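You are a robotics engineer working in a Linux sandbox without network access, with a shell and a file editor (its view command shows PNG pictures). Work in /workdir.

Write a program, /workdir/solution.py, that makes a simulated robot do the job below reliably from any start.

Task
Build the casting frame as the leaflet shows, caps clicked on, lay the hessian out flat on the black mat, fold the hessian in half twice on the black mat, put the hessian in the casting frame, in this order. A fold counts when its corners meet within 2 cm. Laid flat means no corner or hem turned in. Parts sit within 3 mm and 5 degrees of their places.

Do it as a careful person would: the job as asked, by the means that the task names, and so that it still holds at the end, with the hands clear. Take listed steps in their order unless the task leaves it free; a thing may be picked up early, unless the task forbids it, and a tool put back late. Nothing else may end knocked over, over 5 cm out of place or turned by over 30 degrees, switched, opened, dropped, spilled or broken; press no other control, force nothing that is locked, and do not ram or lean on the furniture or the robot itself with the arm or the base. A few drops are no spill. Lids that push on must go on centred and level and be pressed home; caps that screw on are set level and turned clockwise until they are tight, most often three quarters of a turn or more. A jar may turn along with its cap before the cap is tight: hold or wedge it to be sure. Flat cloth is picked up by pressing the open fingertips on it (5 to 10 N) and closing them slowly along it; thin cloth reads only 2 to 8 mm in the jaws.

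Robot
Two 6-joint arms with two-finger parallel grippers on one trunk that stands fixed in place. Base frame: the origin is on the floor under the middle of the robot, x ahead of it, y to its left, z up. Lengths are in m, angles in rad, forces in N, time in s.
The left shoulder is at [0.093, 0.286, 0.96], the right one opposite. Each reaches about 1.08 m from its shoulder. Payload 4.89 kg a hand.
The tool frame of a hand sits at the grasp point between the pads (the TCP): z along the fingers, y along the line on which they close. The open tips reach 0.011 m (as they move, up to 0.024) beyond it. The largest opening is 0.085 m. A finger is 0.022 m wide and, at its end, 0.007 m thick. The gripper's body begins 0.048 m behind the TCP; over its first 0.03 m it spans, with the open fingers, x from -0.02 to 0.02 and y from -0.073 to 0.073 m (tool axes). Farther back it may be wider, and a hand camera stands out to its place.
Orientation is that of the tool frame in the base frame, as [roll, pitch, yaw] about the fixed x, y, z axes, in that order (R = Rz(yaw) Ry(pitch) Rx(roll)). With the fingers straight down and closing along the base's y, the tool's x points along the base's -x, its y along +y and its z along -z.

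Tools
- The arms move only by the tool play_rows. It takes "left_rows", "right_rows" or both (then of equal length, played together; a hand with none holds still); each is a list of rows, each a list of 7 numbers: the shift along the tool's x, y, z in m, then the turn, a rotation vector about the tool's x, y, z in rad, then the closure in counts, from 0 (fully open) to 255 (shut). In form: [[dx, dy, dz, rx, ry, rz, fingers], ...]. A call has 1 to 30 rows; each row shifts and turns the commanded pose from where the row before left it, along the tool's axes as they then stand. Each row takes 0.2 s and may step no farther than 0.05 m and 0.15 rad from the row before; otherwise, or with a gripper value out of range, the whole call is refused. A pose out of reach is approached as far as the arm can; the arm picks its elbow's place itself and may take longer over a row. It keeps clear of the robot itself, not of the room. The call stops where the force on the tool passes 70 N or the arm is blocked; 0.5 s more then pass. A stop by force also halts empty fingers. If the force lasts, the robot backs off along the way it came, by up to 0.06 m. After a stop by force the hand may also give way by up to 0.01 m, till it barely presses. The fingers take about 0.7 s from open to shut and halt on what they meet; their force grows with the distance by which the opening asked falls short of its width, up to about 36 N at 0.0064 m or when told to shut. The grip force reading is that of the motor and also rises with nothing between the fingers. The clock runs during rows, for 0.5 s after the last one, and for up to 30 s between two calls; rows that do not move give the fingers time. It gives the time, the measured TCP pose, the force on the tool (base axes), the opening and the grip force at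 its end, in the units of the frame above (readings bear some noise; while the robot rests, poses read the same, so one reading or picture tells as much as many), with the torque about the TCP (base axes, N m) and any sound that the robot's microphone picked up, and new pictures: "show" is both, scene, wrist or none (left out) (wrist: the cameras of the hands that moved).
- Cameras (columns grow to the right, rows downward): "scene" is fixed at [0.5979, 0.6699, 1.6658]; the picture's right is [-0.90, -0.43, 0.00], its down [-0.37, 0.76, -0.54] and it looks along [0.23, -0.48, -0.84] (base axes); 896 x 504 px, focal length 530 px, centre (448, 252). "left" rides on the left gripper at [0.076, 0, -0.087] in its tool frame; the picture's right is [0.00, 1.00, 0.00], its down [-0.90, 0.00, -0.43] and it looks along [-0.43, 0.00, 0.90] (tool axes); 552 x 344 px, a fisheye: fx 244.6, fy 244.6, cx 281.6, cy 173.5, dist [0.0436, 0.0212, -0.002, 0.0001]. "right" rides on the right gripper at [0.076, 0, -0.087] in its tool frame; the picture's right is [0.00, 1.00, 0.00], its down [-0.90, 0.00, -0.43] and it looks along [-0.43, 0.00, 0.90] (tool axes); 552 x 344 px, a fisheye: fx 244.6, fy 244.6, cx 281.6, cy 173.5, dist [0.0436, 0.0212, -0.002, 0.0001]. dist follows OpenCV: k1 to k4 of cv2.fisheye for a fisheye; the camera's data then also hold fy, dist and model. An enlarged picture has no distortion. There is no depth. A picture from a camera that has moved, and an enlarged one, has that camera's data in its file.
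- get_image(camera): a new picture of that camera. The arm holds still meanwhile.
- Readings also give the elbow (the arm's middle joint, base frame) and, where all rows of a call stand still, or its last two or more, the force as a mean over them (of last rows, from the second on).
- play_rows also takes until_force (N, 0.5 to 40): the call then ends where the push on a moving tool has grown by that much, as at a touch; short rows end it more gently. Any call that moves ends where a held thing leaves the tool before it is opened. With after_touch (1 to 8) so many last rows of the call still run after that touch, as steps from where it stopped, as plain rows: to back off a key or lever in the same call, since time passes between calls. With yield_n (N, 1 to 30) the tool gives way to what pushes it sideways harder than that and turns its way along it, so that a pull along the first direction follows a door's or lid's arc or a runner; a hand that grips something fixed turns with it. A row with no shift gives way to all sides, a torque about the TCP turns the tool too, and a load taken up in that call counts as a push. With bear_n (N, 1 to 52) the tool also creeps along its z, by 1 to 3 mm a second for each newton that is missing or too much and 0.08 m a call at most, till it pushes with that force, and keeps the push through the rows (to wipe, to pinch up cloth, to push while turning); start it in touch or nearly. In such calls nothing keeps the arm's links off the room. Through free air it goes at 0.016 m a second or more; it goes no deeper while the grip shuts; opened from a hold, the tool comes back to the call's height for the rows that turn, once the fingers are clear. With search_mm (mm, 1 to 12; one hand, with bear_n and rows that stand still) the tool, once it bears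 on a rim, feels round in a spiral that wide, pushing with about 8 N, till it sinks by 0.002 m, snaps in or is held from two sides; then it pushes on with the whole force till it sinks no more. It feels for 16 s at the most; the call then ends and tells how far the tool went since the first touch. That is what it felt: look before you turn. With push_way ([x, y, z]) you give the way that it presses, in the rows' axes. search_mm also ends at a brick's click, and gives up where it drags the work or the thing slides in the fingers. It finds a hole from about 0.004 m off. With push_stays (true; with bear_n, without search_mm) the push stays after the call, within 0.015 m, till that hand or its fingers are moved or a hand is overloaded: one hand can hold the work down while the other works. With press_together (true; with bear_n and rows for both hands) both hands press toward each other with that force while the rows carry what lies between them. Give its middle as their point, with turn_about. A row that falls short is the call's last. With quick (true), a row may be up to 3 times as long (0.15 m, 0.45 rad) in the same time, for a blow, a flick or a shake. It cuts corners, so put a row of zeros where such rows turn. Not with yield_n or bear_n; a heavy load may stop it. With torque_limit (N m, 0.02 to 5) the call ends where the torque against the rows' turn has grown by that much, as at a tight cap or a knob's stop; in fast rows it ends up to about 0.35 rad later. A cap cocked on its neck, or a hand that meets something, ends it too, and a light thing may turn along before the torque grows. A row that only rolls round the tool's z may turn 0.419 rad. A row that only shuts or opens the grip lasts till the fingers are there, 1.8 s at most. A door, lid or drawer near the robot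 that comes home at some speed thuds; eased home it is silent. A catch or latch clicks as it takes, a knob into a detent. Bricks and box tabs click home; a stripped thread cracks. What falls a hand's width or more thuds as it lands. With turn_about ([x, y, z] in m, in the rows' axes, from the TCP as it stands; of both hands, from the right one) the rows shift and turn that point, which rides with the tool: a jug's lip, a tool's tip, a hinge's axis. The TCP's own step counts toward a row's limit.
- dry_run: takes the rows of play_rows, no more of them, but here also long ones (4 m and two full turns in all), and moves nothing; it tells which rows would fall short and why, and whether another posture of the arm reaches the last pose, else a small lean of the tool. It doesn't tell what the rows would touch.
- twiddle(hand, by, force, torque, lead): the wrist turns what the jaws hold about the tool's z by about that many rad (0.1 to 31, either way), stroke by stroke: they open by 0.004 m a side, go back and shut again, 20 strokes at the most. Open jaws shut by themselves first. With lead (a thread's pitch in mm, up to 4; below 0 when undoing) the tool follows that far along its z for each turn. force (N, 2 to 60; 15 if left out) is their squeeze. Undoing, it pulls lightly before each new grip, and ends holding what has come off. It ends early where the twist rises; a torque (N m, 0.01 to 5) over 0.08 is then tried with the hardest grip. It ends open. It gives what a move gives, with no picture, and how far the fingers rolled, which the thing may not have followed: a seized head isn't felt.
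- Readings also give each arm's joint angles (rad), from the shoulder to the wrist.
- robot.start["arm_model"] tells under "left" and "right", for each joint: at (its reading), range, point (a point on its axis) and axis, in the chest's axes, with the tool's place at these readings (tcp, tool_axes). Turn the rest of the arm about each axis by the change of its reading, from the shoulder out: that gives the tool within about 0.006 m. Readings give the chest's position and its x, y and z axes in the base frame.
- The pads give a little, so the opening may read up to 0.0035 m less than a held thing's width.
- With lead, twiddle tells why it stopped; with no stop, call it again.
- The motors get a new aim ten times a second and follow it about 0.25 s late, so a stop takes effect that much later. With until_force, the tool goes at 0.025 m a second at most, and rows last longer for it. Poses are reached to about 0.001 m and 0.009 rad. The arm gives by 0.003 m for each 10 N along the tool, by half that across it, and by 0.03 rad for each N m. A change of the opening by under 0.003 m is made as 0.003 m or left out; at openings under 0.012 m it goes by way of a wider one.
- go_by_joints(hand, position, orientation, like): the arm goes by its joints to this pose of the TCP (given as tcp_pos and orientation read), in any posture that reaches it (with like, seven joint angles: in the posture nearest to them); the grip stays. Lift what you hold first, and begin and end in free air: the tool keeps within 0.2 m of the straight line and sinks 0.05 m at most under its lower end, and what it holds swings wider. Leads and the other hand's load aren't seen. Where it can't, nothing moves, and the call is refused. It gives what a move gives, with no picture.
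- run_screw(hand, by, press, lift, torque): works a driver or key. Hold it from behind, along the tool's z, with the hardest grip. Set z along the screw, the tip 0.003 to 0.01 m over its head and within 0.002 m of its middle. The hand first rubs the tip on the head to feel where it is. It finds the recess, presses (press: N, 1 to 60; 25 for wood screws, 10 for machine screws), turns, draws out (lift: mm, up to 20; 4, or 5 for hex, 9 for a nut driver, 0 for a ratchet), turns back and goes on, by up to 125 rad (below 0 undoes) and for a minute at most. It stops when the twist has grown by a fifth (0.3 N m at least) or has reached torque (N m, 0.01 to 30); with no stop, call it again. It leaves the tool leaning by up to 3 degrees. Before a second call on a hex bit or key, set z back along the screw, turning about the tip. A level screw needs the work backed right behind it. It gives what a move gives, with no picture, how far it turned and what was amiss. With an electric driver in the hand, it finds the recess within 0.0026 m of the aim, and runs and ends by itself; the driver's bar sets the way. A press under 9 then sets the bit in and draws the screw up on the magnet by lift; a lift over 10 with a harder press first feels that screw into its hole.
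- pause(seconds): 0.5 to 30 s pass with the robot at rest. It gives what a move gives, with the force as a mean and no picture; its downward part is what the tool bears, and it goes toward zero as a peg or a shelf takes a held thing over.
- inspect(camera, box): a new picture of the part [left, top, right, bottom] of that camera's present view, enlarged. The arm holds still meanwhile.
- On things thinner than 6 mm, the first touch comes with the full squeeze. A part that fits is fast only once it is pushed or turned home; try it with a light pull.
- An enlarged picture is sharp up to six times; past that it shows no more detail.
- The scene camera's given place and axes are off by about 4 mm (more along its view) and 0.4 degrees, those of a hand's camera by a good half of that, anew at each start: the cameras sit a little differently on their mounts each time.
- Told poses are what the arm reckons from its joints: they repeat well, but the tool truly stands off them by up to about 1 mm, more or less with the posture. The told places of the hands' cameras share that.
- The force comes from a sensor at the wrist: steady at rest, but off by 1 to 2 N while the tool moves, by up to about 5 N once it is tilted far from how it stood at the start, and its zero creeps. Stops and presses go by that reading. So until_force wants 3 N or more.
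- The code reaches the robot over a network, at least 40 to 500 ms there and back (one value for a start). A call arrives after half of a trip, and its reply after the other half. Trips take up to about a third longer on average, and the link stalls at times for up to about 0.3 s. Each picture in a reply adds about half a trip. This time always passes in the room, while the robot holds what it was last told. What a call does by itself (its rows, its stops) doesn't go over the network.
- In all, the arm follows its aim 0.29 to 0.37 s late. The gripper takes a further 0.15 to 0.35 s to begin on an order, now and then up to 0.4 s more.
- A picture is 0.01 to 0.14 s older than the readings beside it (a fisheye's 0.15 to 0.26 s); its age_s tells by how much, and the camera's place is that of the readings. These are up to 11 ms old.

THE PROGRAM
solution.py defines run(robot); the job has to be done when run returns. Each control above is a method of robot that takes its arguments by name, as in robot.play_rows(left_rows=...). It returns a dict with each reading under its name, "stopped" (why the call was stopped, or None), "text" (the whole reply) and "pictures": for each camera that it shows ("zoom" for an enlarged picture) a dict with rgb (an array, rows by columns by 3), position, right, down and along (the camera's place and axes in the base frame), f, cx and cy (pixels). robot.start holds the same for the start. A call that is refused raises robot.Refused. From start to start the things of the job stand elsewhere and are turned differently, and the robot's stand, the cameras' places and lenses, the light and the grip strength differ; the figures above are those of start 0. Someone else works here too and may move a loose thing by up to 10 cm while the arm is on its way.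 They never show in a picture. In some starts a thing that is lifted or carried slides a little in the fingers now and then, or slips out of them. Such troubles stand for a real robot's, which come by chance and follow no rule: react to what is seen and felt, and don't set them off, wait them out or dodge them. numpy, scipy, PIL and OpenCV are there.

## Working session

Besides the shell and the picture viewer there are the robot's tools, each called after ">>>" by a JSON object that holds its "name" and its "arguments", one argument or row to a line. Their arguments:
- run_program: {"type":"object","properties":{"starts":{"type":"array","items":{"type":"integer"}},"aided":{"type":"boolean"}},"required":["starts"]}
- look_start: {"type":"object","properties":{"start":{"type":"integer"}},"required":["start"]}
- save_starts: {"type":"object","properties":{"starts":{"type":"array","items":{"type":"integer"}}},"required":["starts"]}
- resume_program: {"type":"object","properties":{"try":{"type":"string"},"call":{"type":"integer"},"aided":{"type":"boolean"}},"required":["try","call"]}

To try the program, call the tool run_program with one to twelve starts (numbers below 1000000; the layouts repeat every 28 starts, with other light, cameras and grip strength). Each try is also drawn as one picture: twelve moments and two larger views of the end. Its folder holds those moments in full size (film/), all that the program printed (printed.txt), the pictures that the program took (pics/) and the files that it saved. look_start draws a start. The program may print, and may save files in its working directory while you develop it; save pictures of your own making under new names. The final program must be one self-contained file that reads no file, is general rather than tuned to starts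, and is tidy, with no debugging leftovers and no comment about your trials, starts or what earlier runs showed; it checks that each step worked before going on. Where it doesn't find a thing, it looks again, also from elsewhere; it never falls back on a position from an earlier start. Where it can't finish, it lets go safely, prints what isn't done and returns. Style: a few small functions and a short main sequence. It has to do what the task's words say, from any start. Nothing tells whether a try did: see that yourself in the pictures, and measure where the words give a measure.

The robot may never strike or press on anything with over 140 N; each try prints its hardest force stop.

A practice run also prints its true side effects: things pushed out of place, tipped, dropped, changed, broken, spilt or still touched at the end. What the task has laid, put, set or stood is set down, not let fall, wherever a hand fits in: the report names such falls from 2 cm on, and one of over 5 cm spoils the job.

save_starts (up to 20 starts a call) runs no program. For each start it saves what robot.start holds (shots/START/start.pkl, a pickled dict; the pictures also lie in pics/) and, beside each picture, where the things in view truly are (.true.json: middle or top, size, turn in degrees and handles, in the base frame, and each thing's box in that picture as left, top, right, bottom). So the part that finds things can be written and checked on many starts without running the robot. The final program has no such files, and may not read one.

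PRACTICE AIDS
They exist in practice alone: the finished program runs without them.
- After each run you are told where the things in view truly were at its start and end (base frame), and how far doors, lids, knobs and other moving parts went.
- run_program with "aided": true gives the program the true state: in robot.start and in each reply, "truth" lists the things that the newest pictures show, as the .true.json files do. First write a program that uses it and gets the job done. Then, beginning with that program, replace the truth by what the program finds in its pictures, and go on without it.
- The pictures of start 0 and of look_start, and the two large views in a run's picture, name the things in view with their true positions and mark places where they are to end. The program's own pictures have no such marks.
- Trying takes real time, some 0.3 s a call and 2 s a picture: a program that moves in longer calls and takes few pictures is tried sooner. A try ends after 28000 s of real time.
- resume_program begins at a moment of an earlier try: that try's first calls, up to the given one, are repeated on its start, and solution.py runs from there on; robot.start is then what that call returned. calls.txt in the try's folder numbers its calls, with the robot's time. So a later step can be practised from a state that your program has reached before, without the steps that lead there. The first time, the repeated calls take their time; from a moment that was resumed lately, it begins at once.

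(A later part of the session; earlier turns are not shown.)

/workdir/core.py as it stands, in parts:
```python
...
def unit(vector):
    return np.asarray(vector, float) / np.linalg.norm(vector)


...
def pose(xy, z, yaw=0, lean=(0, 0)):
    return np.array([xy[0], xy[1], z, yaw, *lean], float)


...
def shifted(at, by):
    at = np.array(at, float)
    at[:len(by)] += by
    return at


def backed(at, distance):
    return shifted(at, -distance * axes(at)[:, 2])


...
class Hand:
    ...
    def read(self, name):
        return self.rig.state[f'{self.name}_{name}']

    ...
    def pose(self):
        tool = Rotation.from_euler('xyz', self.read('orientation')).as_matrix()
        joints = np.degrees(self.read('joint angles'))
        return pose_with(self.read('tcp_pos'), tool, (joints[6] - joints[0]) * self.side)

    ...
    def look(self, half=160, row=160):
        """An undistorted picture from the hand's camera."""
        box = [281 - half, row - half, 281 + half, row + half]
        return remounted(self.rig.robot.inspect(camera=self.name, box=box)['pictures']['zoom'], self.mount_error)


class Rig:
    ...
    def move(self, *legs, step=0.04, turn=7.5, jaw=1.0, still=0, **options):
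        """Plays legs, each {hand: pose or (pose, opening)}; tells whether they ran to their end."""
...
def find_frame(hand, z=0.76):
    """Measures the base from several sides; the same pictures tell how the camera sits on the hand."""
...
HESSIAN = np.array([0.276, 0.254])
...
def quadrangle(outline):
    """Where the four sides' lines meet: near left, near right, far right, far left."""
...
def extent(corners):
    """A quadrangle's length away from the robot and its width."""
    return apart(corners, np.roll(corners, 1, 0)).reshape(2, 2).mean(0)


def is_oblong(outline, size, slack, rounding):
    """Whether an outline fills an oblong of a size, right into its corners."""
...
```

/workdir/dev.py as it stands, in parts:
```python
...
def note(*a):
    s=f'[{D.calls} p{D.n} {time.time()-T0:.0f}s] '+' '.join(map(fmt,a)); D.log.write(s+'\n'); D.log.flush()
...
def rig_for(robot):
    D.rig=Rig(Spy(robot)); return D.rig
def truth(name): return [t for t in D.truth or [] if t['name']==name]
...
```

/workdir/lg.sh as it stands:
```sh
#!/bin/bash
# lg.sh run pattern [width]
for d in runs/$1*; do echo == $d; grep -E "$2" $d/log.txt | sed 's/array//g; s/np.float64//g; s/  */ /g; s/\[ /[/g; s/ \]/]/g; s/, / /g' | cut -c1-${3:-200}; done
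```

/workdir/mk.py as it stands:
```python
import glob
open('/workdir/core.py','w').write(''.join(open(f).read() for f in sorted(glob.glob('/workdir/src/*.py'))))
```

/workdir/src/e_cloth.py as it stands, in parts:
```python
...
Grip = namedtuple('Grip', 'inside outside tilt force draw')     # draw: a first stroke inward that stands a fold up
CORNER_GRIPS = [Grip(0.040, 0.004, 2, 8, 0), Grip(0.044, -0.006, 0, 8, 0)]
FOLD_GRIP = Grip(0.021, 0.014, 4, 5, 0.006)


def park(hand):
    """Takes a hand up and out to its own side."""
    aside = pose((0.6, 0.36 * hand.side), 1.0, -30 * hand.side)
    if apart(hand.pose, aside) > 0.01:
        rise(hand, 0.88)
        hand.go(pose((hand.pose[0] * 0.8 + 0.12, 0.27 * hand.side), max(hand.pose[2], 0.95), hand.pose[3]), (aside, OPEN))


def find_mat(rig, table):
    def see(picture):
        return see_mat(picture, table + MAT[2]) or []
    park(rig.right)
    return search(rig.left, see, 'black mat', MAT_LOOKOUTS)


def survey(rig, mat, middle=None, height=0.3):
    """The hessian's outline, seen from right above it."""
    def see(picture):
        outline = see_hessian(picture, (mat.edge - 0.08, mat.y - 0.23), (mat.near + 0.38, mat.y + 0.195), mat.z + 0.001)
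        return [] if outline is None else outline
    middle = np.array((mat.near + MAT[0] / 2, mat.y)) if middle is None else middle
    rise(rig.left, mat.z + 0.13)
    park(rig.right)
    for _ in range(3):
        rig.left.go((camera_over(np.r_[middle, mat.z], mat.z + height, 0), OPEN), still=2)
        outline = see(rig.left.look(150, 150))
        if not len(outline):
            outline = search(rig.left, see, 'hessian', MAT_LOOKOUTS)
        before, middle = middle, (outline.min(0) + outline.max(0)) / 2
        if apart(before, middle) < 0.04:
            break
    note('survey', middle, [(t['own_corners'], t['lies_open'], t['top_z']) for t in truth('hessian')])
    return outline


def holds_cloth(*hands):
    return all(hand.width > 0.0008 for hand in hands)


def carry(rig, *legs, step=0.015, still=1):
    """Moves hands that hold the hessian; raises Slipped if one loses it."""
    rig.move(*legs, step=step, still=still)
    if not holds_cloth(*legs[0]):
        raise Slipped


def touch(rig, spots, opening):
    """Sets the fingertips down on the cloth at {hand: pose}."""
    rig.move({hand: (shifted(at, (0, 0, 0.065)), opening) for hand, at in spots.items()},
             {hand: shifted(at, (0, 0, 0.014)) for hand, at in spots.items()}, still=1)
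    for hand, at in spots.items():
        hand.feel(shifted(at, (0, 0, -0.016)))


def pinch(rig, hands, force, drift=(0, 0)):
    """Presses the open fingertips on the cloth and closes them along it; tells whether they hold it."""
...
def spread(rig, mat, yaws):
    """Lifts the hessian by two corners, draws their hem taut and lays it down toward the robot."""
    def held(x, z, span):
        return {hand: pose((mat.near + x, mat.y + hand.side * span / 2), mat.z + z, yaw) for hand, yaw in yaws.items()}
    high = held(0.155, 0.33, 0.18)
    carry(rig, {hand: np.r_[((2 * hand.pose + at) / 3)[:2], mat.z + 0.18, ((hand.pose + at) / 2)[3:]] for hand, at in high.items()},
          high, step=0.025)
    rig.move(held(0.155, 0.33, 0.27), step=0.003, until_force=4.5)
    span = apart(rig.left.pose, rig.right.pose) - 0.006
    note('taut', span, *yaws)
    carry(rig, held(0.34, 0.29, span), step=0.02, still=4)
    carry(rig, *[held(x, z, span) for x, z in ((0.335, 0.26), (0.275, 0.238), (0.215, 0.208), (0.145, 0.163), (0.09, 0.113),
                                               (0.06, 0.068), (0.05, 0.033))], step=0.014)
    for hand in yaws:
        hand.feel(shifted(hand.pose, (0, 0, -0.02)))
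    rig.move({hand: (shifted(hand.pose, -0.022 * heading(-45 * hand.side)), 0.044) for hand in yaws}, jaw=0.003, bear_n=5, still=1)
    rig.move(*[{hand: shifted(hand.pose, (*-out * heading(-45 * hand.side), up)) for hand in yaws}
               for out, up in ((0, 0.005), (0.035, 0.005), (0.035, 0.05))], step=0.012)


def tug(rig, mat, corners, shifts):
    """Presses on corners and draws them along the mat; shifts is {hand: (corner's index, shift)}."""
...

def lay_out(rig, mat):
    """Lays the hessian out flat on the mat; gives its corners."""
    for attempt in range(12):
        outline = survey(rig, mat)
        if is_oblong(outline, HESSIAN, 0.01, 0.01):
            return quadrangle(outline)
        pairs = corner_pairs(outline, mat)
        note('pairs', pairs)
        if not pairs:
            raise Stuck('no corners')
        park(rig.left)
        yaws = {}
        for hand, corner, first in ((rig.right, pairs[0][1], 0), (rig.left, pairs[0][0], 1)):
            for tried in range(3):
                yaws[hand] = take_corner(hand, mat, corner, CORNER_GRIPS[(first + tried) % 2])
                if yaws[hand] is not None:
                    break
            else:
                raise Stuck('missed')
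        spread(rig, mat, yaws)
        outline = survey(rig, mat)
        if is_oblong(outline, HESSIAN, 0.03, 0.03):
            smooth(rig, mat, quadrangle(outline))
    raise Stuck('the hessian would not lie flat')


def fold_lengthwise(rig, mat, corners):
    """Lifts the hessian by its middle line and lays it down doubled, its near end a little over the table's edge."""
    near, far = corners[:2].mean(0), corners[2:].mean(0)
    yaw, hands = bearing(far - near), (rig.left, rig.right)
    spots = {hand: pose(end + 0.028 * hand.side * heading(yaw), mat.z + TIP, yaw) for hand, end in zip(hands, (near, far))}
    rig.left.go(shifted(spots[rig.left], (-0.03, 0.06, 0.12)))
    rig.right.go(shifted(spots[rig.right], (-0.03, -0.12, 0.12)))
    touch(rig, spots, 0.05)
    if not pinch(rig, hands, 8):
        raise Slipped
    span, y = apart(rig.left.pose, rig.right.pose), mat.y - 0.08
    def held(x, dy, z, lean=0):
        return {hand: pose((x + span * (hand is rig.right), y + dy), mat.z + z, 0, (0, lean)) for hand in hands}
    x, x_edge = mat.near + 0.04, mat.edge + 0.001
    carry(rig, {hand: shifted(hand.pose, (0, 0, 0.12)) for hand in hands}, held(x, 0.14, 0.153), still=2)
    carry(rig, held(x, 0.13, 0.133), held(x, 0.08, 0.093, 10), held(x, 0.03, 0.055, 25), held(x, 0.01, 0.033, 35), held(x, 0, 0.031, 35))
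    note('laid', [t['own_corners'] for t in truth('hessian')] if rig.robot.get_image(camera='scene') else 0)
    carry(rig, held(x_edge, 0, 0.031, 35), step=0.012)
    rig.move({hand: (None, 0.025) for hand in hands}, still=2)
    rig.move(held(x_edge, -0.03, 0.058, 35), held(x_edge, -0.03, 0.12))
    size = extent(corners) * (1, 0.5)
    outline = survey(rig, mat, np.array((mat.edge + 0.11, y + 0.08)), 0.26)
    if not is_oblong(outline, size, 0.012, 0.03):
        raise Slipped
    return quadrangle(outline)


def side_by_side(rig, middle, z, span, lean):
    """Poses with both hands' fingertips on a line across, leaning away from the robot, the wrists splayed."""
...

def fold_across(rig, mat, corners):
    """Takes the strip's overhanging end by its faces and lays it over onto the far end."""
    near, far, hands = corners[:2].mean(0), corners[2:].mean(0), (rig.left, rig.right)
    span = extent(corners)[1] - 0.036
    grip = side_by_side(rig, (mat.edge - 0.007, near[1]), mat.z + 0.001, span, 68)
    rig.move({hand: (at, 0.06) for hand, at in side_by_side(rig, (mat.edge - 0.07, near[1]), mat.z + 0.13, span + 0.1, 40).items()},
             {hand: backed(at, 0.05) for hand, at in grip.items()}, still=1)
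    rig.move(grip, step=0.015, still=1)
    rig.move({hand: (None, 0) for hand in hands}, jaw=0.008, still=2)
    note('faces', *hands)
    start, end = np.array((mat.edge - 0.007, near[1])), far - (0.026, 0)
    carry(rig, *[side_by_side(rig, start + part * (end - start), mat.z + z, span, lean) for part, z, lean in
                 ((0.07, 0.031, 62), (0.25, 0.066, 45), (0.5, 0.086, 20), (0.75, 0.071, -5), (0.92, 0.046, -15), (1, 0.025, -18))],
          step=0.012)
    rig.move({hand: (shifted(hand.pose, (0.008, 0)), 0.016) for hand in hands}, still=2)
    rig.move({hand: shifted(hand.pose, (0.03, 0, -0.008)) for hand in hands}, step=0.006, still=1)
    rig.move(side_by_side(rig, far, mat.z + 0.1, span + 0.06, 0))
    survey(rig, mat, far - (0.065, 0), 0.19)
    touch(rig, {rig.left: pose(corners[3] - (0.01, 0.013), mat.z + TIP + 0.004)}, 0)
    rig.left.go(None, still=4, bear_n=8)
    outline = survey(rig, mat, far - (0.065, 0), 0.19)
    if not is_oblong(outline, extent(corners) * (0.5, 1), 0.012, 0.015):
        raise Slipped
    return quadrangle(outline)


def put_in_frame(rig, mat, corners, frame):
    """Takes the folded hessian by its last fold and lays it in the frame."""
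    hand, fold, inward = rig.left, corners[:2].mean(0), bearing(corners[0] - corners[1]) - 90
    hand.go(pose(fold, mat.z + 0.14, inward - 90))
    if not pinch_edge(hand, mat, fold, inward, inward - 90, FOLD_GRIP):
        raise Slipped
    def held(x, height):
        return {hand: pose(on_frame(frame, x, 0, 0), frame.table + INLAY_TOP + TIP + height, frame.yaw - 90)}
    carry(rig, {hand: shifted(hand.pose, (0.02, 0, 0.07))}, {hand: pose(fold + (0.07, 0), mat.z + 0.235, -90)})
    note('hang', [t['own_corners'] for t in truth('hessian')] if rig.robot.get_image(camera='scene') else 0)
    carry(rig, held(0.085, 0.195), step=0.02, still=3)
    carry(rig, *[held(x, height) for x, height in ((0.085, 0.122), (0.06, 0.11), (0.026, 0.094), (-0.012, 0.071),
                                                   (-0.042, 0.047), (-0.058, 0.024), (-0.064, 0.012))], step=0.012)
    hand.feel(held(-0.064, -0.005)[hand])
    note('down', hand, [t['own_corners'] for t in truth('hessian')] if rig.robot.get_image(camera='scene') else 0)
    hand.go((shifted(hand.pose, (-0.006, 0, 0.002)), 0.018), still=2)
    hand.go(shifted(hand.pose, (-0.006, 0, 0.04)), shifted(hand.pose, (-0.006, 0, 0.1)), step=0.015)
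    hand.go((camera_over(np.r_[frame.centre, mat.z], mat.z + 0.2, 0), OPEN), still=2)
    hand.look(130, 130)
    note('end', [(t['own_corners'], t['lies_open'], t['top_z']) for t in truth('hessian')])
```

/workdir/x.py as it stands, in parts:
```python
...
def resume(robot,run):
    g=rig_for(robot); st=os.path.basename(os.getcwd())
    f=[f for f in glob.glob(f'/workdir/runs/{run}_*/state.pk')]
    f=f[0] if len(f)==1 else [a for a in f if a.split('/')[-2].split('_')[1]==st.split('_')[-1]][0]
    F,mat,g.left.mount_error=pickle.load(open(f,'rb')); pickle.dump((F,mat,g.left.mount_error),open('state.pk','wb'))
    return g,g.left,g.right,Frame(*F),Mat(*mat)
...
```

View /workdir/start0/pics/000_scene.png

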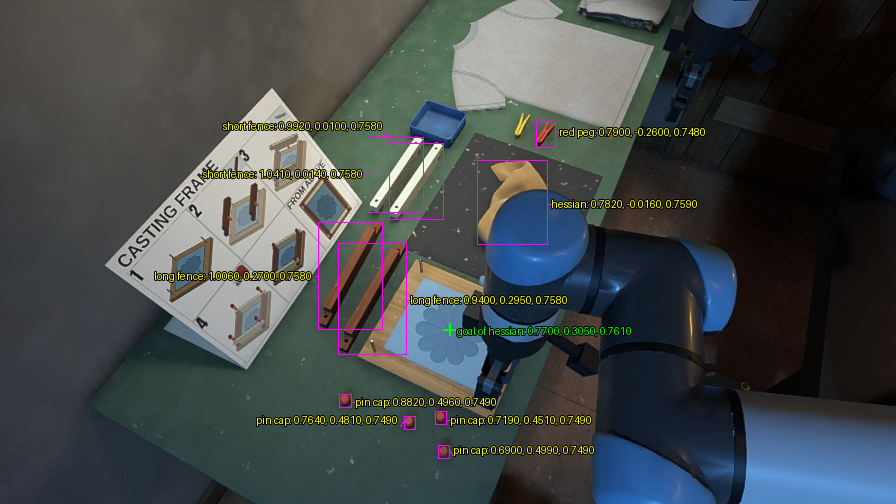

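```bash
cd /workdir; python3 - <<'EOF'
import re
s=open('src/e_cloth.py').read()
s=s.replace("""FOLD_GRIP = Grip(0.021, 0.014, 4, 5, 0.006)
""","""FOLD_GRIP = Grip(0.021, 0.014, 4, 5, 0.006)
RIGHTWARD = 0.035       # the hessian is laid this far right of the mat's middle, where both hands reach it upright
""")
s=s.replace("pose((mat.near + x, mat.y + hand.side * span / 2), mat.z + z, yaw) for hand, yaw in yaws.items()}",
"pose((mat.near + x, mat.y - RIGHTWARD + hand.side * span / 2), mat.z + z, yaw)\n                for hand, yaw in yaws.items()}")
s=s.replace("((0, 0.005), (0.035, 0.005), (0.035, 0.05))","((0, 0.008), (0.035, 0.008), (0.035, 0.05))")
s=s.replace("""def lay_out(rig, mat):""",'''def square_up(rig, mat, outline):
    """Draws the nearly flat hessian smooth toward the robot, then tugs it till its diagonals are alike."""
    corners = quadrangle(outline)
    tug(rig, mat, corners, {hand: (i, (min(mat.near + 0.008 - corners[i, 0], -0.004), 0.002 * hand.side))
                            for i, hand in enumerate((rig.left, rig.right))})
    for left in range(3, -1, -1):
        outline = survey(rig, mat)
        corners = quadrangle(outline)
        ways = [unit(corners[i] - corners[i - 2]) for i in (0, 3)]
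        skew = np.ptp(outline @ ways[1]) - np.ptp(outline @ ways[0]) + 0.002
        note('skew', skew, diag_truth())
        if abs(skew) < 0.005 or not left or not is_oblong(outline, HESSIAN, 0.02, 0.02):
            return outline
        shift = (0.003 + abs(skew) / 2) * ways[int(skew < 0)]
        tug(rig, mat, corners, {rig.left: (0 if skew > 0 else 3, shift), rig.right: (2 if skew > 0 else 1, -shift)})


def lay_out(rig, mat):''')
s=s.replace("""        outline = survey(rig, mat)
        if is_oblong(outline, HESSIAN, 0.01, 0.01):
            return quadrangle(outline)
""","""        outline = survey(rig, mat)
        if is_oblong(outline, HESSIAN, 0.03, 0.03):
            outline = square_up(rig, mat, outline)
            if is_oblong(outline, HESSIAN, 0.01, 0.01):
                return quadrangle(outline)
""")
s=s.replace("""        outline = survey(rig, mat)
        if is_oblong(outline, HESSIAN, 0.03, 0.03):
            smooth(rig, mat, quadrangle(outline))
""","")
s=s.replace("""    touch(rig, spots, 0.05)
    if not pinch(rig, hands, 8):
        raise Slipped
""","""    for _ in range(3):
        touch(rig, spots, 0.05)
        pinch(rig, list(spots), 8)
        spots = {hand: at for hand, at in spots.items() if not holds_cloth(hand)}
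        if not spots:
            break
    else:
        raise Slipped
""")
a=s.index("def fold_across"); b=s.index("def put_in_frame")
s=s[:a]+'''def fold_across(rig, mat, corners, length):
    """Takes the strip's overhanging end by its faces and lays it over onto the far end."""
    near, far, hands = corners[:2].mean(0), corners[2:].mean(0), (rig.left, rig.right)
    span, start = extent(corners)[1] - 0.036, np.array((mat.edge - 0.008, near[1]))
    around = side_by_side(rig, start + (0.013, 0), mat.z - 0.003, span, 68)
    rig.move({hand: (at, 0.05) for hand, at in side_by_side(rig, start - (0.06, 0), mat.z + 0.13, span + 0.1, 40).items()},
             {hand: backed(at, 0.055) for hand, at in around.items()}, still=1)
    rig.move(around, step=0.015, still=1)
    rig.left.look(110, 170)
    rig.move({hand: (at, 0.002) for hand, at in side_by_side(rig, start, mat.z + 0.001, span, 68).items()},
             dict.fromkeys(hands, (None, 0)), jaw=0.006, still=2)
    note('faces', *hands)
    rig.left.look(110, 170)
    end = far - (start[0] - far[0] + length + 0.02, 0)
    note('flip', start, end, corners)
    carry(rig, *[side_by_side(rig, start + part * (end - start), mat.z + z, span, lean) for part, z, lean in
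                 ((0.07, 0.031, 62), (0.25, 0.066, 45), (0.5, 0.086, 20), (0.75, 0.071, -5), (0.92, 0.046, -15), (1, 0.025, -18))],
          step=0.012)
    rig.move({hand: (shifted(hand.pose, (0.008, 0)), 0.016) for hand in hands}, still=2)
    rig.move({hand: shifted(hand.pose, (0.03, 0, -0.008)) for hand in hands}, step=0.006, still=1)
    rig.move(side_by_side(rig, far, mat.z + 0.1, span + 0.06, 0))
    outline = survey(rig, mat, far - (0.065, 0), 0.19)
    if not is_oblong(outline, extent(corners) * (0.5, 1), 0.012, 0.015):
        raise Slipped
    return quadrangle(outline)


'''+s[b:]
open('src/e_cloth.py','w').write(s)
EOF
cat >> dev.py <<'EOF'
def diag_truth():
    t=truth('hessian')
    if not t: return None
    c=np.array(t[0]['own_corners']); return np.linalg.norm(c[0]-c[2])-np.linalg.norm(c[1]-c[3])
core.diag_truth=diag_truth
def gp(tag):
    t=truth('hessian')
    if t:
        c=np.array(t[0]['own_corners'])
        note('GAPS',tag,' '.join(f'{i}{j}:{int(1000*np.linalg.norm(c[i]-c[j]))}' for i,j in itertools.combinations(range(4),2) if np.linalg.norm(c[i]-c[j])<0.08),'c',np.round(c*1000).astype(int).tolist(),t[0]['lies_open'],t[0]['top_z'])
EOF
cat > solution.py <<'EOF'
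import sys; sys.path.insert(0,'/workdir')
from x import *
def run(robot):
    g=rig_for(robot); L,R=g.left,g.right
    park(R); F=find_frame(L); mat=find_mat(g,F.table)
    pickle.dump((tuple(F),tuple(mat),L.mount_error),open('state.pk','wb'))
    try:
        c=lay_out(g,mat); gp('flat'); n=HESSIAN[np.abs(HESSIAN-extent(c)[0]).argmin()]
        c=fold_lengthwise(g,mat,c); gp('fold1')
        c=fold_across(g,mat,c,n); gp('fold2')
        put_in_frame(g,mat,c,F); gp('frame')
    except (Slipped,Stuck) as e:
        import traceback; note('FAIL',repr(e),traceback.format_exc()[-300:]); gp('fail')
EOF
python3 mk.py; python3 -c "import x"
```

```text
(no output)
```

>>> {"name": "run_program", "arguments": {
  "starts": [42,43,44,45,46,47],
  "aided": true
}}

```text
start 42: the program ran to its end; ended at 245 s after 109 calls; force stops 0; side effects: none; picture: runs/059_start42/film.png
truly, at the start (base frame, m): long fence middle [0.951, 0.282, 0.759], turned -91.0 degrees; short fence middle [0.987, 0.015, 0.758], turned -85.0 degrees; long fence middle [0.991, 0.344, 0.758], turned -92.0 degrees; short fence middle [1.03, 0.02, 0.758], turned -90.0 degrees; pin cap middle [0.68, 0.445, 0.749], turned 0.0 degrees; pin cap middle [0.754, 0.458, 0.749], turned 27.0 degrees; pin cap middle [0.757, 0.508, 0.749], turned -36.0 degrees; pin cap middle [0.845, 0.449, 0.749], turned -5.0 degrees; hessian middle [0.782, -0.016, 0.759], its own corners [[0.764, 0.093, 0.743], [0.796, -0.004, 0.743], [0.867, -0.114, 0.743], [0.679, -0.031, 0.743]], 35% lying open; black mat top [0.785, -0.015, 0.742], turned -90.0 degrees; casting frame top [0.77, 0.305, 0.761], turned -90.0 degrees; red peg middle [0.79, -0.26, 0.748], turned -95.0 degrees
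truly, at the end (base frame, m): long fence middle [0.951, 0.282, 0.759], turned -91.0 degrees; short fence middle [0.987, 0.015, 0.758], turned -85.0 degrees; long fence middle [0.991, 0.344, 0.758], turned -92.0 degrees; short fence middle [1.03, 0.02, 0.758], turned -90.0 degrees; pin cap middle [0.68, 0.445, 0.749], turned 0.0 degrees; pin cap middle [0.754, 0.458, 0.749], turned 27.0 degrees; pin cap middle [0.757, 0.508, 0.749], turned -36.0 degrees; pin cap middle [0.845, 0.449, 0.749], turned -5.0 degrees; hessian middle [0.74, 0.311, 0.767], its own corners [[0.806, 0.369, 0.764], [0.803, 0.363, 0.762], [0.795, 0.381, 0.771], [0.812, 0.359, 0.772]], 26% lying open; black mat top [0.785, -0.015, 0.742], turned -90.0 degrees; casting frame top [0.77, 0.305, 0.761], turned -90.0 degrees; red peg middle [0.79, -0.26, 0.748], turned -95.0 degrees; yellow peg middle [0.85, -0.26, 0.748], turned -86.0 degrees; casting frame leaflet middle [1.174, 0.286, 0.873], turned -86.0 degrees; grey t-shirt middle [0.894, -0.53, 0.742], its own corners (two of the hem, then the upper outer ends) [[0.634, -0.712, 0.742], [0.634, -0.348, 0.743], [1.021, -0.255, 0.743], [1.021, -0.805, 0.743]], the middle of its top edge [1.118, -0.53, 0.742], 100% lying open

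start 43: the program ran to its end; ended at 266 s after 109 calls; force stops 0; side effects: none; picture: runs/059_start43/film.png
truly, at the start (base frame, m): long fence middle [0.933, 0.284, 0.759], turned -87.0 degrees; short fence middle [0.988, 0.039, 0.758], turned -91.0 degrees; long fence middle [1.007, 0.314, 0.758], turned -94.0 degrees; short fence middle [1.03, 0.029, 0.758], turned -91.0 degrees; pin cap middle [0.76, 0.505, 0.749], turned 25.0 degrees; pin cap middle [0.758, 0.463, 0.749], turned 3.0 degrees; pin cap middle [0.816, 0.489, 0.749], turned -3.0 degrees; pin cap middle [0.963, 0.45, 0.749], turned 29.0 degrees; hessian middle [0.782, -0.016, 0.759], its own corners [[0.764, 0.093, 0.743], [0.796, -0.004, 0.743], [0.867, -0.114, 0.743], [0.679, -0.031, 0.743]], 35% lying open; black mat top [0.785, -0.015, 0.742], turned -90.0 degrees; casting frame top [0.77, 0.305, 0.761], turned -90.0 degrees
truly, at the end (base frame, m): long fence middle [0.933, 0.284, 0.759], turned -87.0 degrees; short fence middle [0.988, 0.039, 0.758], turned -91.0 degrees; long fence middle [1.007, 0.314, 0.758], turned -94.0 degrees; short fence middle [1.03, 0.029, 0.758], turned -91.0 degrees; pin cap middle [0.76, 0.505, 0.749], turned 25.0 degrees; pin cap middle [0.758, 0.463, 0.749], turned 3.0 degrees; pin cap middle [0.816, 0.489, 0.749], turned -3.0 degrees; pin cap middle [0.963, 0.45, 0.749], turned 29.0 degrees; hessian middle [0.758, 0.307, 0.765], its own corners [[0.824, 0.366, 0.762], [0.813, 0.367, 0.762], [0.825, 0.364, 0.775], [0.828, 0.364, 0.77]], 26% lying open; black mat top [0.785, -0.015, 0.742], turned -90.0 degrees; casting frame top [0.77, 0.305, 0.761], turned -90.0 degrees; red peg middle [0.79, -0.26, 0.748], turned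 -95.0 degrees; yellow peg middle [0.85, -0.26, 0.748], turned -86.0 degrees; grey t-shirt middle [0.894, -0.53, 0.742], its own corners (two of the hem, then the upper outer ends) [[0.634, -0.712, 0.742], [0.634, -0.348, 0.743], [1.021, -0.255, 0.743], [1.021, -0.805, 0.743]], the middle of its top edge [1.118, -0.53, 0.742], 100% lying open; casting frame leaflet middle [1.17, 0.212, 0.873], turned -88.0 degrees

start 44: the program ran to its end; ended at 275 s after 111 calls; force stops 0; side effects: none; picture: runs/059_start44/film.png
truly, at the start (base frame, m): long fence middle [0.928, 0.333, 0.758], turned -89.0 degrees; short fence middle [0.991, 0.029, 0.758], turned -89.0 degrees; long fence middle [1.004, 0.333, 0.758], turned -87.0 degrees; short fence middle [1.029, 0.067, 0.758], turned -91.0 degrees; pin cap middle [0.641, 0.483, 0.749], turned 8.0 degrees; pin cap middle [0.718, 0.5, 0.749], turned 37.0 degrees; pin cap middle [0.794, 0.508, 0.749], turned -12.0 degrees; pin cap middle [0.749, 0.458, 0.749], turned 3.0 degrees; hessian middle [0.782, -0.016, 0.759], its own corners [[0.764, 0.093, 0.743], [0.796, -0.004, 0.743], [0.867, -0.114, 0.743], [0.679, -0.031, 0.743]], 35% lying open; black mat top [0.785, -0.015, 0.742], turned -90.0 degrees; casting frame top [0.77, 0.305, 0.761], turned -90.0 degrees; red peg middle [0.79, -0.26, 0.748], turned -95.0 degrees; yellow peg middle [0.85, -0.26, 0.748], turned -86.0 degrees
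truly, at the end (base frame, m): long fence middle [0.928, 0.333, 0.758], turned -89.0 degrees; short fence middle [0.991, 0.029, 0.758], turned -89.0 degrees; long fence middle [1.004, 0.333, 0.758], turned -87.0 degrees; short fence middle [1.029, 0.067, 0.758], turned -91.0 degrees; pin cap middle [0.641, 0.483, 0.749], turned 8.0 degrees; pin cap middle [0.718, 0.5, 0.749], turned 37.0 degrees; pin cap middle [0.794, 0.508, 0.749], turned -12.0 degrees; pin cap middle [0.749, 0.458, 0.749], turned 3.0 degrees; hessian middle [0.748, 0.292, 0.767], its own corners [[0.804, 0.355, 0.763], [0.806, 0.35, 0.762], [0.825, 0.345, 0.769], [0.831, 0.328, 0.773]], 27% lying open; black mat top [0.785, -0.015, 0.742], turned -90.0 degrees; casting frame top [0.77, 0.305, 0.761], turned -90.0 degrees; red peg middle [0.79, -0.26, 0.748], turned -95.0 degrees; yellow peg middle [0.85, -0.26, 0.748], turned -86.0 degrees; casting frame leaflet middle [1.162, 0.202, 0.873], turned -90.0 degrees; grey t-shirt middle [0.894, -0.53, 0.742], its own corners (two of the hem, then the upper outer ends) [[0.634, -0.712, 0.742], [0.634, -0.348, 0.743], [1.021, -0.255, 0.743], [1.021, -0.805, 0.743]], the middle of its top edge [1.118, -0.53, 0.742], 100% lying open

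start 45: the program ran to its end; ended at 264 s after 114 calls; force stops 0; side effects: none; picture: runs/059_start45/film.png
truly, at the start (base frame, m): long fence middle [0.949, 0.314, 0.758], turned -84.0 degrees; short fence middle [0.975, 0.011, 0.758], turned -89.0 degrees; long fence middle [1.011, 0.283, 0.758], turned -86.0 degrees; short fence middle [1.015, 0.007, 0.758], turned -91.0 degrees; pin cap middle [0.715, 0.455, 0.749], turned 14.0 degrees; pin cap middle [0.709, 0.494, 0.749], turned -10.0 degrees; pin cap middle [0.794, 0.461, 0.749], turned 19.0 degrees; pin cap middle [0.879, 0.46, 0.749], turned 15.0 degrees; hessian middle [0.782, -0.016, 0.759], its own corners [[0.764, 0.093, 0.743], [0.796, -0.004, 0.743], [0.867, -0.114, 0.743], [0.679, -0.031, 0.743]], 35% lying open; black mat top [0.785, -0.015, 0.742], turned -90.0 degrees; casting frame top [0.77, 0.305, 0.761], turned -90.0 degrees; red peg middle [0.79, -0.26, 0.748], turned -95.0 degrees
truly, at the end (base frame, m): long fence middle [0.949, 0.314, 0.758], turned -84.0 degrees; short fence middle [0.975, 0.011, 0.758], turned -89.0 degrees; long fence middle [1.011, 0.283, 0.758], turned -86.0 degrees; short fence middle [1.015, 0.007, 0.758], turned -91.0 degrees; pin cap middle [0.715, 0.455, 0.749], turned 14.0 degrees; pin cap middle [0.709, 0.494, 0.749], turned -10.0 degrees; pin cap middle [0.794, 0.461, 0.749], turned 19.0 degrees; pin cap middle [0.879, 0.46, 0.749], turned 15.0 degrees; hessian middle [0.757, 0.306, 0.766], its own corners [[0.823, 0.367, 0.763], [0.813, 0.367, 0.762], [0.822, 0.364, 0.778], [0.827, 0.361, 0.769]], 26% lying open; black mat top [0.785, -0.015, 0.742], turned -90.0 degrees; casting frame top [0.77, 0.305, 0.761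], turned -90.0 degrees; red peg middle [0.79, -0.26, 0.748], turned -95.0 degrees; yellow peg middle [0.85, -0.26, 0.748], turned -86.0 degrees; grey t-shirt middle [0.894, -0.53, 0.742], its own corners (two of the hem, then the upper outer ends) [[0.634, -0.712, 0.742], [0.634, -0.348, 0.743], [1.021, -0.255, 0.743], [1.021, -0.805, 0.743]], the middle of its top edge [1.118, -0.53, 0.742], 100% lying open; casting frame leaflet middle [1.161, 0.194, 0.873], turned -92.0 degrees

start 46: the program ran to its end; ended at 286 s after 111 calls; force stops 0; side effects: none; picture: runs/059_start46/film.png
truly, at the start (base frame, m): long fence middle [0.949, 0.306, 0.758], turned -91.0 degrees; short fence middle [0.989, 0.013, 0.758], turned -94.0 degrees; long fence middle [0.997, 0.288, 0.758], turned -88.0 degrees; short fence middle [1.03, 0.02, 0.758], turned -90.0 degrees; pin cap middle [0.652, 0.47, 0.749], turned -31.0 degrees; pin cap middle [0.696, 0.483, 0.749], turned 19.0 degrees; pin cap middle [0.737, 0.486, 0.749], turned 19.0 degrees; pin cap middle [0.904, 0.493, 0.749], turned 20.0 degrees; hessian middle [0.782, -0.016, 0.759], its own corners [[0.764, 0.093, 0.743], [0.796, -0.004, 0.743], [0.867, -0.114, 0.743], [0.679, -0.031, 0.743]], 35% lying open; black mat top [0.785, -0.015, 0.742], turned -90.0 degrees; casting frame top [0.77, 0.305, 0.761], turned -90.0 degrees; red peg middle [0.79, -0.26, 0.748], turned -95.0 degrees
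truly, at the end (base frame, m): long fence middle [0.949, 0.306, 0.758], turned -91.0 degrees; short fence middle [0.989, 0.013, 0.758], turned -94.0 degrees; long fence middle [0.997, 0.288, 0.758], turned -88.0 degrees; short fence middle [1.03, 0.02, 0.758], turned -90.0 degrees; pin cap middle [0.652, 0.47, 0.749], turned -31.0 degrees; pin cap middle [0.696, 0.483, 0.749], turned 19.0 degrees; pin cap middle [0.737, 0.486, 0.749], turned 19.0 degrees; pin cap middle [0.904, 0.493, 0.749], turned 20.0 degrees; hessian middle [0.758, 0.31, 0.765], its own corners [[0.822, 0.37, 0.764], [0.812, 0.373, 0.762], [0.824, 0.369, 0.775], [0.828, 0.367, 0.772]], 26% lying open; black mat top [0.785, -0.015, 0.742], turned -90.0 degrees; casting frame top [0.77, 0.305, 0.761], turned -90.0 degrees; red peg middle [0.79, -0.26, 0.748], turned -95.0 degrees; yellow peg middle [0.85, -0.26, 0.748], turned -86.0 degrees; casting frame leaflet middle [1.151, 0.176, 0.873], turned -90.0 degrees; grey t-shirt middle [0.894, -0.53, 0.742], its own corners (two of the hem, then the upper outer ends) [[0.634, -0.712, 0.742], [0.634, -0.348, 0.743], [1.021, -0.255, 0.743], [1.021, -0.805, 0.743]], the middle of its top edge [1.118, -0.53, 0.742], 100% lying open

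start 47: the program ran to its end; ended at 242 s after 108 calls; force stops 0; side effects: none; picture: runs/059_start47/film.png
truly, at the start (base frame, m): long fence middle [0.94, 0.294, 0.758], turned -90.0 degrees; short fence middle [0.98, 0.031, 0.758], turned -89.0 degrees; long fence middle [1.012, 0.315, 0.758], turned -87.0 degrees; short fence middle [1.023, 0.041, 0.758], turned -91.0 degrees; pin cap middle [0.8, 0.502, 0.749], turned 1.0 degrees; pin cap middle [0.718, 0.467, 0.749], turned 28.0 degrees; pin cap middle [0.817, 0.454, 0.749], turned -4.0 degrees; pin cap middle [0.769, 0.462, 0.749], turned 18.0 degrees; hessian middle [0.782, -0.016, 0.759], its own corners [[0.764, 0.093, 0.743], [0.796, -0.004, 0.743], [0.867, -0.114, 0.743], [0.679, -0.031, 0.743]], 35% lying open; black mat top [0.785, -0.015, 0.742], turned -90.0 degrees; casting frame top [0.77, 0.305, 0.761], turned -90.0 degrees; red peg middle [0.79, -0.26, 0.748], turned -95.0 degrees
truly, at the end (base frame, m): long fence middle [0.94, 0.294, 0.758], turned -90.0 degrees; short fence middle [0.98, 0.031, 0.758], turned -89.0 degrees; long fence middle [1.012, 0.315, 0.758], turned -87.0 degrees; short fence middle [1.023, 0.041, 0.758], turned -91.0 degrees; pin cap middle [0.8, 0.502, 0.749], turned 1.0 degrees; pin cap middle [0.718, 0.467, 0.749], turned 28.0 degrees; pin cap middle [0.817, 0.454, 0.749], turned -4.0 degrees; pin cap middle [0.769, 0.462, 0.749], turned 18.0 degrees; hessian middle [0.781, 0.283, 0.775], its own corners [[0.762, 0.231, 0.762], [0.823, 0.356, 0.762], [0.822, 0.371, 0.766], [0.871, 0.239, 0.759]], 34% lying open; black mat top [0.785, -0.015, 0.742], turned -90.0 degrees; casting frame top [0.77, 0.305, 0.761], turned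 -90.0 degrees; red peg middle [0.79, -0.26, 0.748], turned -95.0 degrees; yellow peg middle [0.85, -0.26, 0.748], turned -86.0 degrees; grey t-shirt middle [0.894, -0.53, 0.742], its own corners (two of the hem, then the upper outer ends) [[0.634, -0.712, 0.742], [0.634, -0.348, 0.743], [1.021, -0.255, 0.743], [1.021, -0.805, 0.743]], the middle of its top edge [1.118, -0.53, 0.742], 100% lying open; casting frame leaflet middle [1.17, 0.139, 0.873], turned -92.0 degrees
```

```bash
cd /workdir; ./lg.sh 059 'GAPS|skew|FAIL|\*|pinch' 170 | sed -E 's/F\[[^]]*\] T\[[^]]*\]//g' | cut -c1-190
```

```text
== runs/059_start42
[23 p8 36s] pinch R[0.8277 -0.1148 0.767][94.7 -1.6 -0.4]  w=0.002
[28 p8 58s] pinch L[0.7239 -0.0377 0.7677][-102.3 -0.3 -0.]  w=0.0026
[51 p10 139s] skew 0.0157 0.0125
[60 p11 158s] skew -0.0032 -0.0054
[60 p11 158s] GAPS flat c [[910 81 743] [915 -174 743] [640 -176 743] [633 78 743]] 1.0000 0.7480
[67 p11 200s] pinch L[0.6635 -0.0469 0.7679][0.2 -0.3 -0.1]  w=0.0023 R[0.8874 -0.0462 0.7672][0.2 0.1 -0.1] F[2.1 -0.1 2.7] T[-0.01 -0
[78 p13 242s] GAPS fold1 01:1 23:2 c [[847 24 744] [848 23 743] [574 28 732] [572 29 733]] 0.5300 0.7500
[93 p16 308s] GAPS fold2 01:2 02:15 03:15 12:15 13:13 23:3 c [[842 26 744] [844 25 743] [849 17 755] [851 17 752]] 0.2600 0.7710
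[99 p16 333s] pinch L[0.7431 -0.037 0.7759][-92.4 4.1 -0.1]  w=0.004
[109 p19 383s] GAPS frame 01:7 02:17 03:14 12:21 13:14 23:27 c [[806 369 764] [803 363 762] [795 381 771] [812 359 772]] 0.2600 0.7950
== runs/059_start43
[23 p8 40s] pinch R[0.8277 -0.1144 0.7678][93.8 -2. -0.1]  w=0.0019
[28 p8 68s] pinch L[0.7241 -0.0379 0.7676][-102.3 -0.1 0.1]  w=0.0024
[51 p10 157s] skew 0.0110 0.0076
[60 p11 176s] skew 0.0019 -0.0009
[60 p11 176s] GAPS flat c [[908 105 743] [915 -151 743] [642 -157 747] [632 94 743]] 1.0000 0.7480
[67 p11 216s] pinch L[0.6622 -0.0295 0.7677][1.7 0.1 -0.3]  w=0.0024 R[0.8849 -0.0221 0.7677][1.6 -0.1 -0.] F[2.1 0.9 2.8] T[-0.05 -0.0
[78 p13 262s] GAPS fold1 01:2 23:8 c [[848 25 744] [847 23 743] [577 30 730] [574 29 738]] 0.5200 0.7500
[93 p16 330s] GAPS fold2 01:3 02:16 03:16 12:16 13:14 23:5 c [[845 26 744] [845 23 743] [853 16 755] [856 16 750]] 0.2700 0.7700
[99 p16 359s] pinch L[0.7451 -0.0348 0.7711][-95.6 4.1 -0.4]  w=0.0064
[109 p19 425s] GAPS frame 01:11 02:13 03:9 12:17 13:17 23:5 c [[824 366 762] [813 367 762] [825 364 775] [828 364 770]] 0.2600 0.7800
== runs/059_start44
[23 p8 39s] pinch R[0.8267 -0.1175 0.7673][91.8 -2.1 -0.2]  w=0.0016
[28 p8 66s] pinch L[0.7223 -0.0402 0.7683][-100.9 -0. -0.4]  w=0.002
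[53 p11 158s] skew 0.0194 0.0168
[62 p12 182s] skew -0.0026 -0.0046
[62 p12 182s] GAPS flat c [[908 80 743] [919 -176 743] [641 -183 743] [631 71 743]] 1.0000 0.7500
[69 p12 224s] pinch L[0.6628 -0.0565 0.7685][1.2 -0. 0.2]  w=0.0023 R[0.886 -0.0504 0.7675][1.3 0.2 0.] F[2.1 1.4 2.7] T[0.02 -0.02 0.0
[80 p14 265s] GAPS fold1 01:2 23:2 c [[848 21 744] [849 19 743] [574 28 733] [572 28 734]] 0.5200 0.7510
[95 p17 331s] GAPS fold2 01:3 02:18 03:20 12:15 13:17 23:4 c [[844 21 744] [847 19 743] [860 15 751] [863 14 748]] 0.2700 0.7670
[101 p17 359s] pinch L[0.7467 -0.0386 0.7787][-92.7 4.1 -0.2]  w=0.0032
[111 p20 409s] GAPS frame 01:5 02:24 03:39 12:20 13:35 23:18 c [[804 355 763] [806 350 762] [825 345 769] [831 328 773]] 0.2700 0.7860
== runs/059_start45
[23 p8 37s] pinch R[0.8257 -0.1167 0.7674][95.3 -1.8 -0.1]  w=0.0023
[28 p8 60s] pinch L[0.7226 -0.0396 0.7676][-101.6 -0.3 0.]  w=0.0023
[53 p11 152s] skew 0.0178 0.0157
[64 p13 174s] skew 0.0018 -0.0016
[64 p13 174s] GAPS flat c [[918 68 743] [909 -189 743] [632 -176 748] [641 77 743]] 1.0000 0.7480
[70 p13 205s] * {'stopped': 'stopped in row 16 (right hand): the held thing left the tool; the commanded pose is now the measured one' 'stopped in row 16 (right hand)': '
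[72 p13 219s] pinch L[0.6651 -0.0508 0.7706][-2.9 0.5 -0.4]  w=0.0023 R[0.8876 -0.0596 0.7708][-2.7 0.2 0.] F[0.0 -0.1 -0.1] T[0.02 0.02 0
[83 p15 265s] GAPS fold1 01:2 23:9 c [[845 24 744] [845 22 743] [574 30 727] [570 28 735]] 0.5200 0.7520
[98 p18 327s] GAPS fold2 01:2 02:15 03:10 12:15 13:10 23:7 c [[838 23 744] [839 21 743] [844 21 758] [846 21 751]] 0.2500 0.7720
[104 p18 356s] pinch L[0.7362 -0.0365 0.7713][-93.7 4.1 -0.2]  w=0.0061
[114 p21 420s] GAPS frame 01:10 02:15 03:9 12:18 13:16 23:10 c [[823 367 763] [813 367 762] [822 364 778] [827 361 769]] 0.2600 0.7830
== runs/059_start46
[23 p8 41s] pinch R[0.8285 -0.1171 0.7676][96.1 -1.9 -0.2]  w=0.002
[27 p8 63s] * {'stopped': 'stopped in row 5 (left hand): the held thing left the tool; the commanded pose is now the measured one' 'stopped in row 5 (left hand)': 'the he
[29 p8 78s] pinch L[0.7096 -0.0373 0.7706][-101.6 -0.3 -0.]  w=0.0032
[52 p10 167s] skew 0.0188 0.0167
[61 p11 190s] skew 0.0002 -0.0040
[61 p11 190s] GAPS flat c [[913 84 743] [918 -173 743] [641 -175 747] [635 80 743]] 1.0000 0.7480
[67 p11 212s] * {'stopped': 'stopped in row 16 (right hand): the held thing left the tool; the commanded pose is now the measured one' 'stopped in row 16 (right hand)': '
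[69 p11 219s] pinch L[0.6669 -0.0488 0.7711][0.7 0.1 -0.2]  w=0.0024 R[0.8915 -0.0443 0.7705][0.8 0.4 0.2] F[0.4 -0.7 -0.1] T[0.1 0.0
[80 p13 267s] GAPS fold1 01:2 23:8 c [[849 22 745] [849 22 743] [577 30 729] [573 27 736]] 0.5200 0.7490
[95 p16 328s] GAPS fold2 01:2 02:11 03:11 12:13 13:12 23:3 c [[844 21 745] [845 21 743] [846 17 756] [848 16 754]] 0.2600 0.7730
[101 p16 362s] pinch L[0.7417 -0.0416 0.7708][-98.1 4.2 -0.6]  w=0.0076
[111 p19 415s] GAPS frame 01:10 02:11 03:10 12:18 13:19 23:5 c [[822 370 764] [812 373 762] [824 369 775] [828 367 772]] 0.2600 0.7830
== runs/059_start47
[23 p8 38s] pinch R[0.8261 -0.115 0.7679][89.5 -1.8 -0.1]  w=0.002
[28 p8 63s] pinch L[0.7221 -0.0385 0.7691][-100.3 -0.3 0.2]  w=0.0024
[51 p10 151s] skew 0.0195 0.0163
[60 p11 170s] skew -0.0028 -0.0052
[60 p11 170s] GAPS flat c [[905 95 743] [919 -158 743] [645 -172 744] [628 83 743]] 1.0000 0.7470
[67 p11 206s] pinch L[0.6636 -0.0414 0.7682][2. 0. -0.3]  w=0.0028 R[0.8847 -0.0336 0.7682][2. 0.1 0.] 
[78 p13 245s] GAPS fold1 01:3 23:3 c [[844 25 744] [847 23 743] [574 30 730] [571 30 732]] 0.5300 0.7520
[92 p16 298s] GAPS fold2 01:3 02:16 03:16 12:15 13:14 23:5 c [[839 26 744] [842 24 743] [848 21 757] [852 21 753]] 0.2500 0.7700
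[98 p16 327s] pinch L[0.7393 -0.0323 0.7751][-88.5 4. 0.1]  w=0.002
[108 p19 373s] GAPS frame 12:15 c [[762 231 762] [823 356 762] [822 371 766] [871 239 759]] 0.3400 0.8130
```

```bash
cd /workdir; python3 outl.py '(0.78,-0.04)' 0.11 059_start42:16 059_start43:16 059_start44:17 059_start45:18 059_start46:16 059_start47:16; ./lg.sh 059 'oblong|flip|faces' 230 | sed -E 's/F\[[^]]*\] T\[[^]]*\]//g' | grep -A4 -E '==|faces' | grep -E '==|faces|flip|p1[4-8].*oblong'| cut -c1-200
```

```text
== runs/059_start42
[82 p14 265s] faces L[0.5627 0.0219 0.7522][-97.8 67. -15.1]  w=0.0026 R[0.5623 -0.0821 0.7521][98.2 66.7 15.4]  w=0.0033
[83 p15 266s] flip [0.5839 -0.0301] [0.8147 -0.0379] [[0.5705 0.0351] [0.5681 -0.0953] [0.8457 -0.1034] [0.8489 0.0275]]
[93 p16 308s] oblong [[0.7198 0.0296] [0.7148 -0.1016] [0.8485 -0.1085] [0.8571 0.0296]] [0.1356 0.1348] 1.0139 0.0075 0.0042
== runs/059_start43
[82 p14 287s] faces L[0.5627 0.0242 0.7521][-98.1 66.9 -15.2]  w=0.0029 R[0.5624 -0.0807 0.7521][98.1 66.8 15.6]  w=0.0032
[83 p15 288s] flip [0.5838 -0.0284] [0.8169 -0.0368] [[0.5715 0.0371] [0.5689 -0.0939] [0.8461 -0.1021] [0.8507 0.0286]]
[93 p16 330s] oblong [[0.7258 0.035] [0.7123 -0.0994] [0.8548 -0.1079] [0.8593 0.0275]] [0.1383 0.1353] 1.0021 0.0049 0.0044
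== runs/059_start44
[84 p15 286s] faces L[0.5612 0.0191 0.7519][-98.1 66.7 -15.4]  w=0.0029 R[0.5613 -0.0853 0.7523][98.1 66.7 15.2]  w=0.0029
[85 p16 288s] flip [0.5827 -0.0333] [0.8194 -0.0448] [[0.5705 0.032] [0.5663 -0.0986] [0.8469 -0.1105] [0.8512 0.0208]]
[95 p17 331s] oblong [[0.723 0.0282] [0.7159 -0.106] [0.8542 -0.1148] [0.8643 0.0202]] [0.14 0.1349] 1.0060 0.0049 0.0039
== runs/059_start45
[87 p16 286s] faces L[0.5599 0.0201 0.7514][-98.1 66.9 -15.2]  w=0.0034 R[0.5607 -0.0845 0.751][97.9 66.9 15.2]  w=0.0125
[88 p17 287s] flip [0.582 -0.0319] [0.8095 -0.0399] [[0.5667 0.0335] [0.5673 -0.0974] [0.8418 -0.105] [0.8457 0.0252]]
[98 p18 327s] oblong [[0.7158 0.0337] [0.7058 -0.105] [0.8488 -0.1046] [0.8488 0.0202]] [0.1383 0.132] 1.0002 0.0042 0.0014
== runs/059_start46
[84 p14 281s] faces L[0.5629 0.0194 0.7533][-98.2 66.7 -15.4]  w=0.0028 R[0.5636 -0.085 0.7534][98.3 66.9 15.1]  w=0.0028
[85 p15 282s] flip [0.5844 -0.033] [0.8196 -0.0422] [[0.5722 0.0324] [0.5691 -0.0983] [0.8504 -0.1078] [0.8496 0.0233]]
[95 p16 328s] oblong [[0.7257 0.0285] [0.707 -0.1059] [0.8504 -0.1118] [0.8551 0.0206]] [0.1366 0.1341] 1.0014 0.0028 0.0032
== runs/059_start47
[82 p14 257s] faces L[0.5614 0.022 0.7535][-98.4 67.2 -15.6]  w=0.0028 R[0.5613 -0.0819 0.7539][98. 66.8 14.8]  w=0.0028
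[83 p15 259s] flip [0.5822 -0.03] [0.812 -0.0381] [[0.5686 0.0359] [0.5665 -0.0959] [0.8419 -0.1025] [0.8482 0.0264]]
[92 p16 298s] oblong [[0.7115 0.0339] [0.7152 -0.1011] [0.8477 -0.1058] [0.8567 0.0254]] [0.139 0.1333] 0.9998 0.0037 0.0028
```

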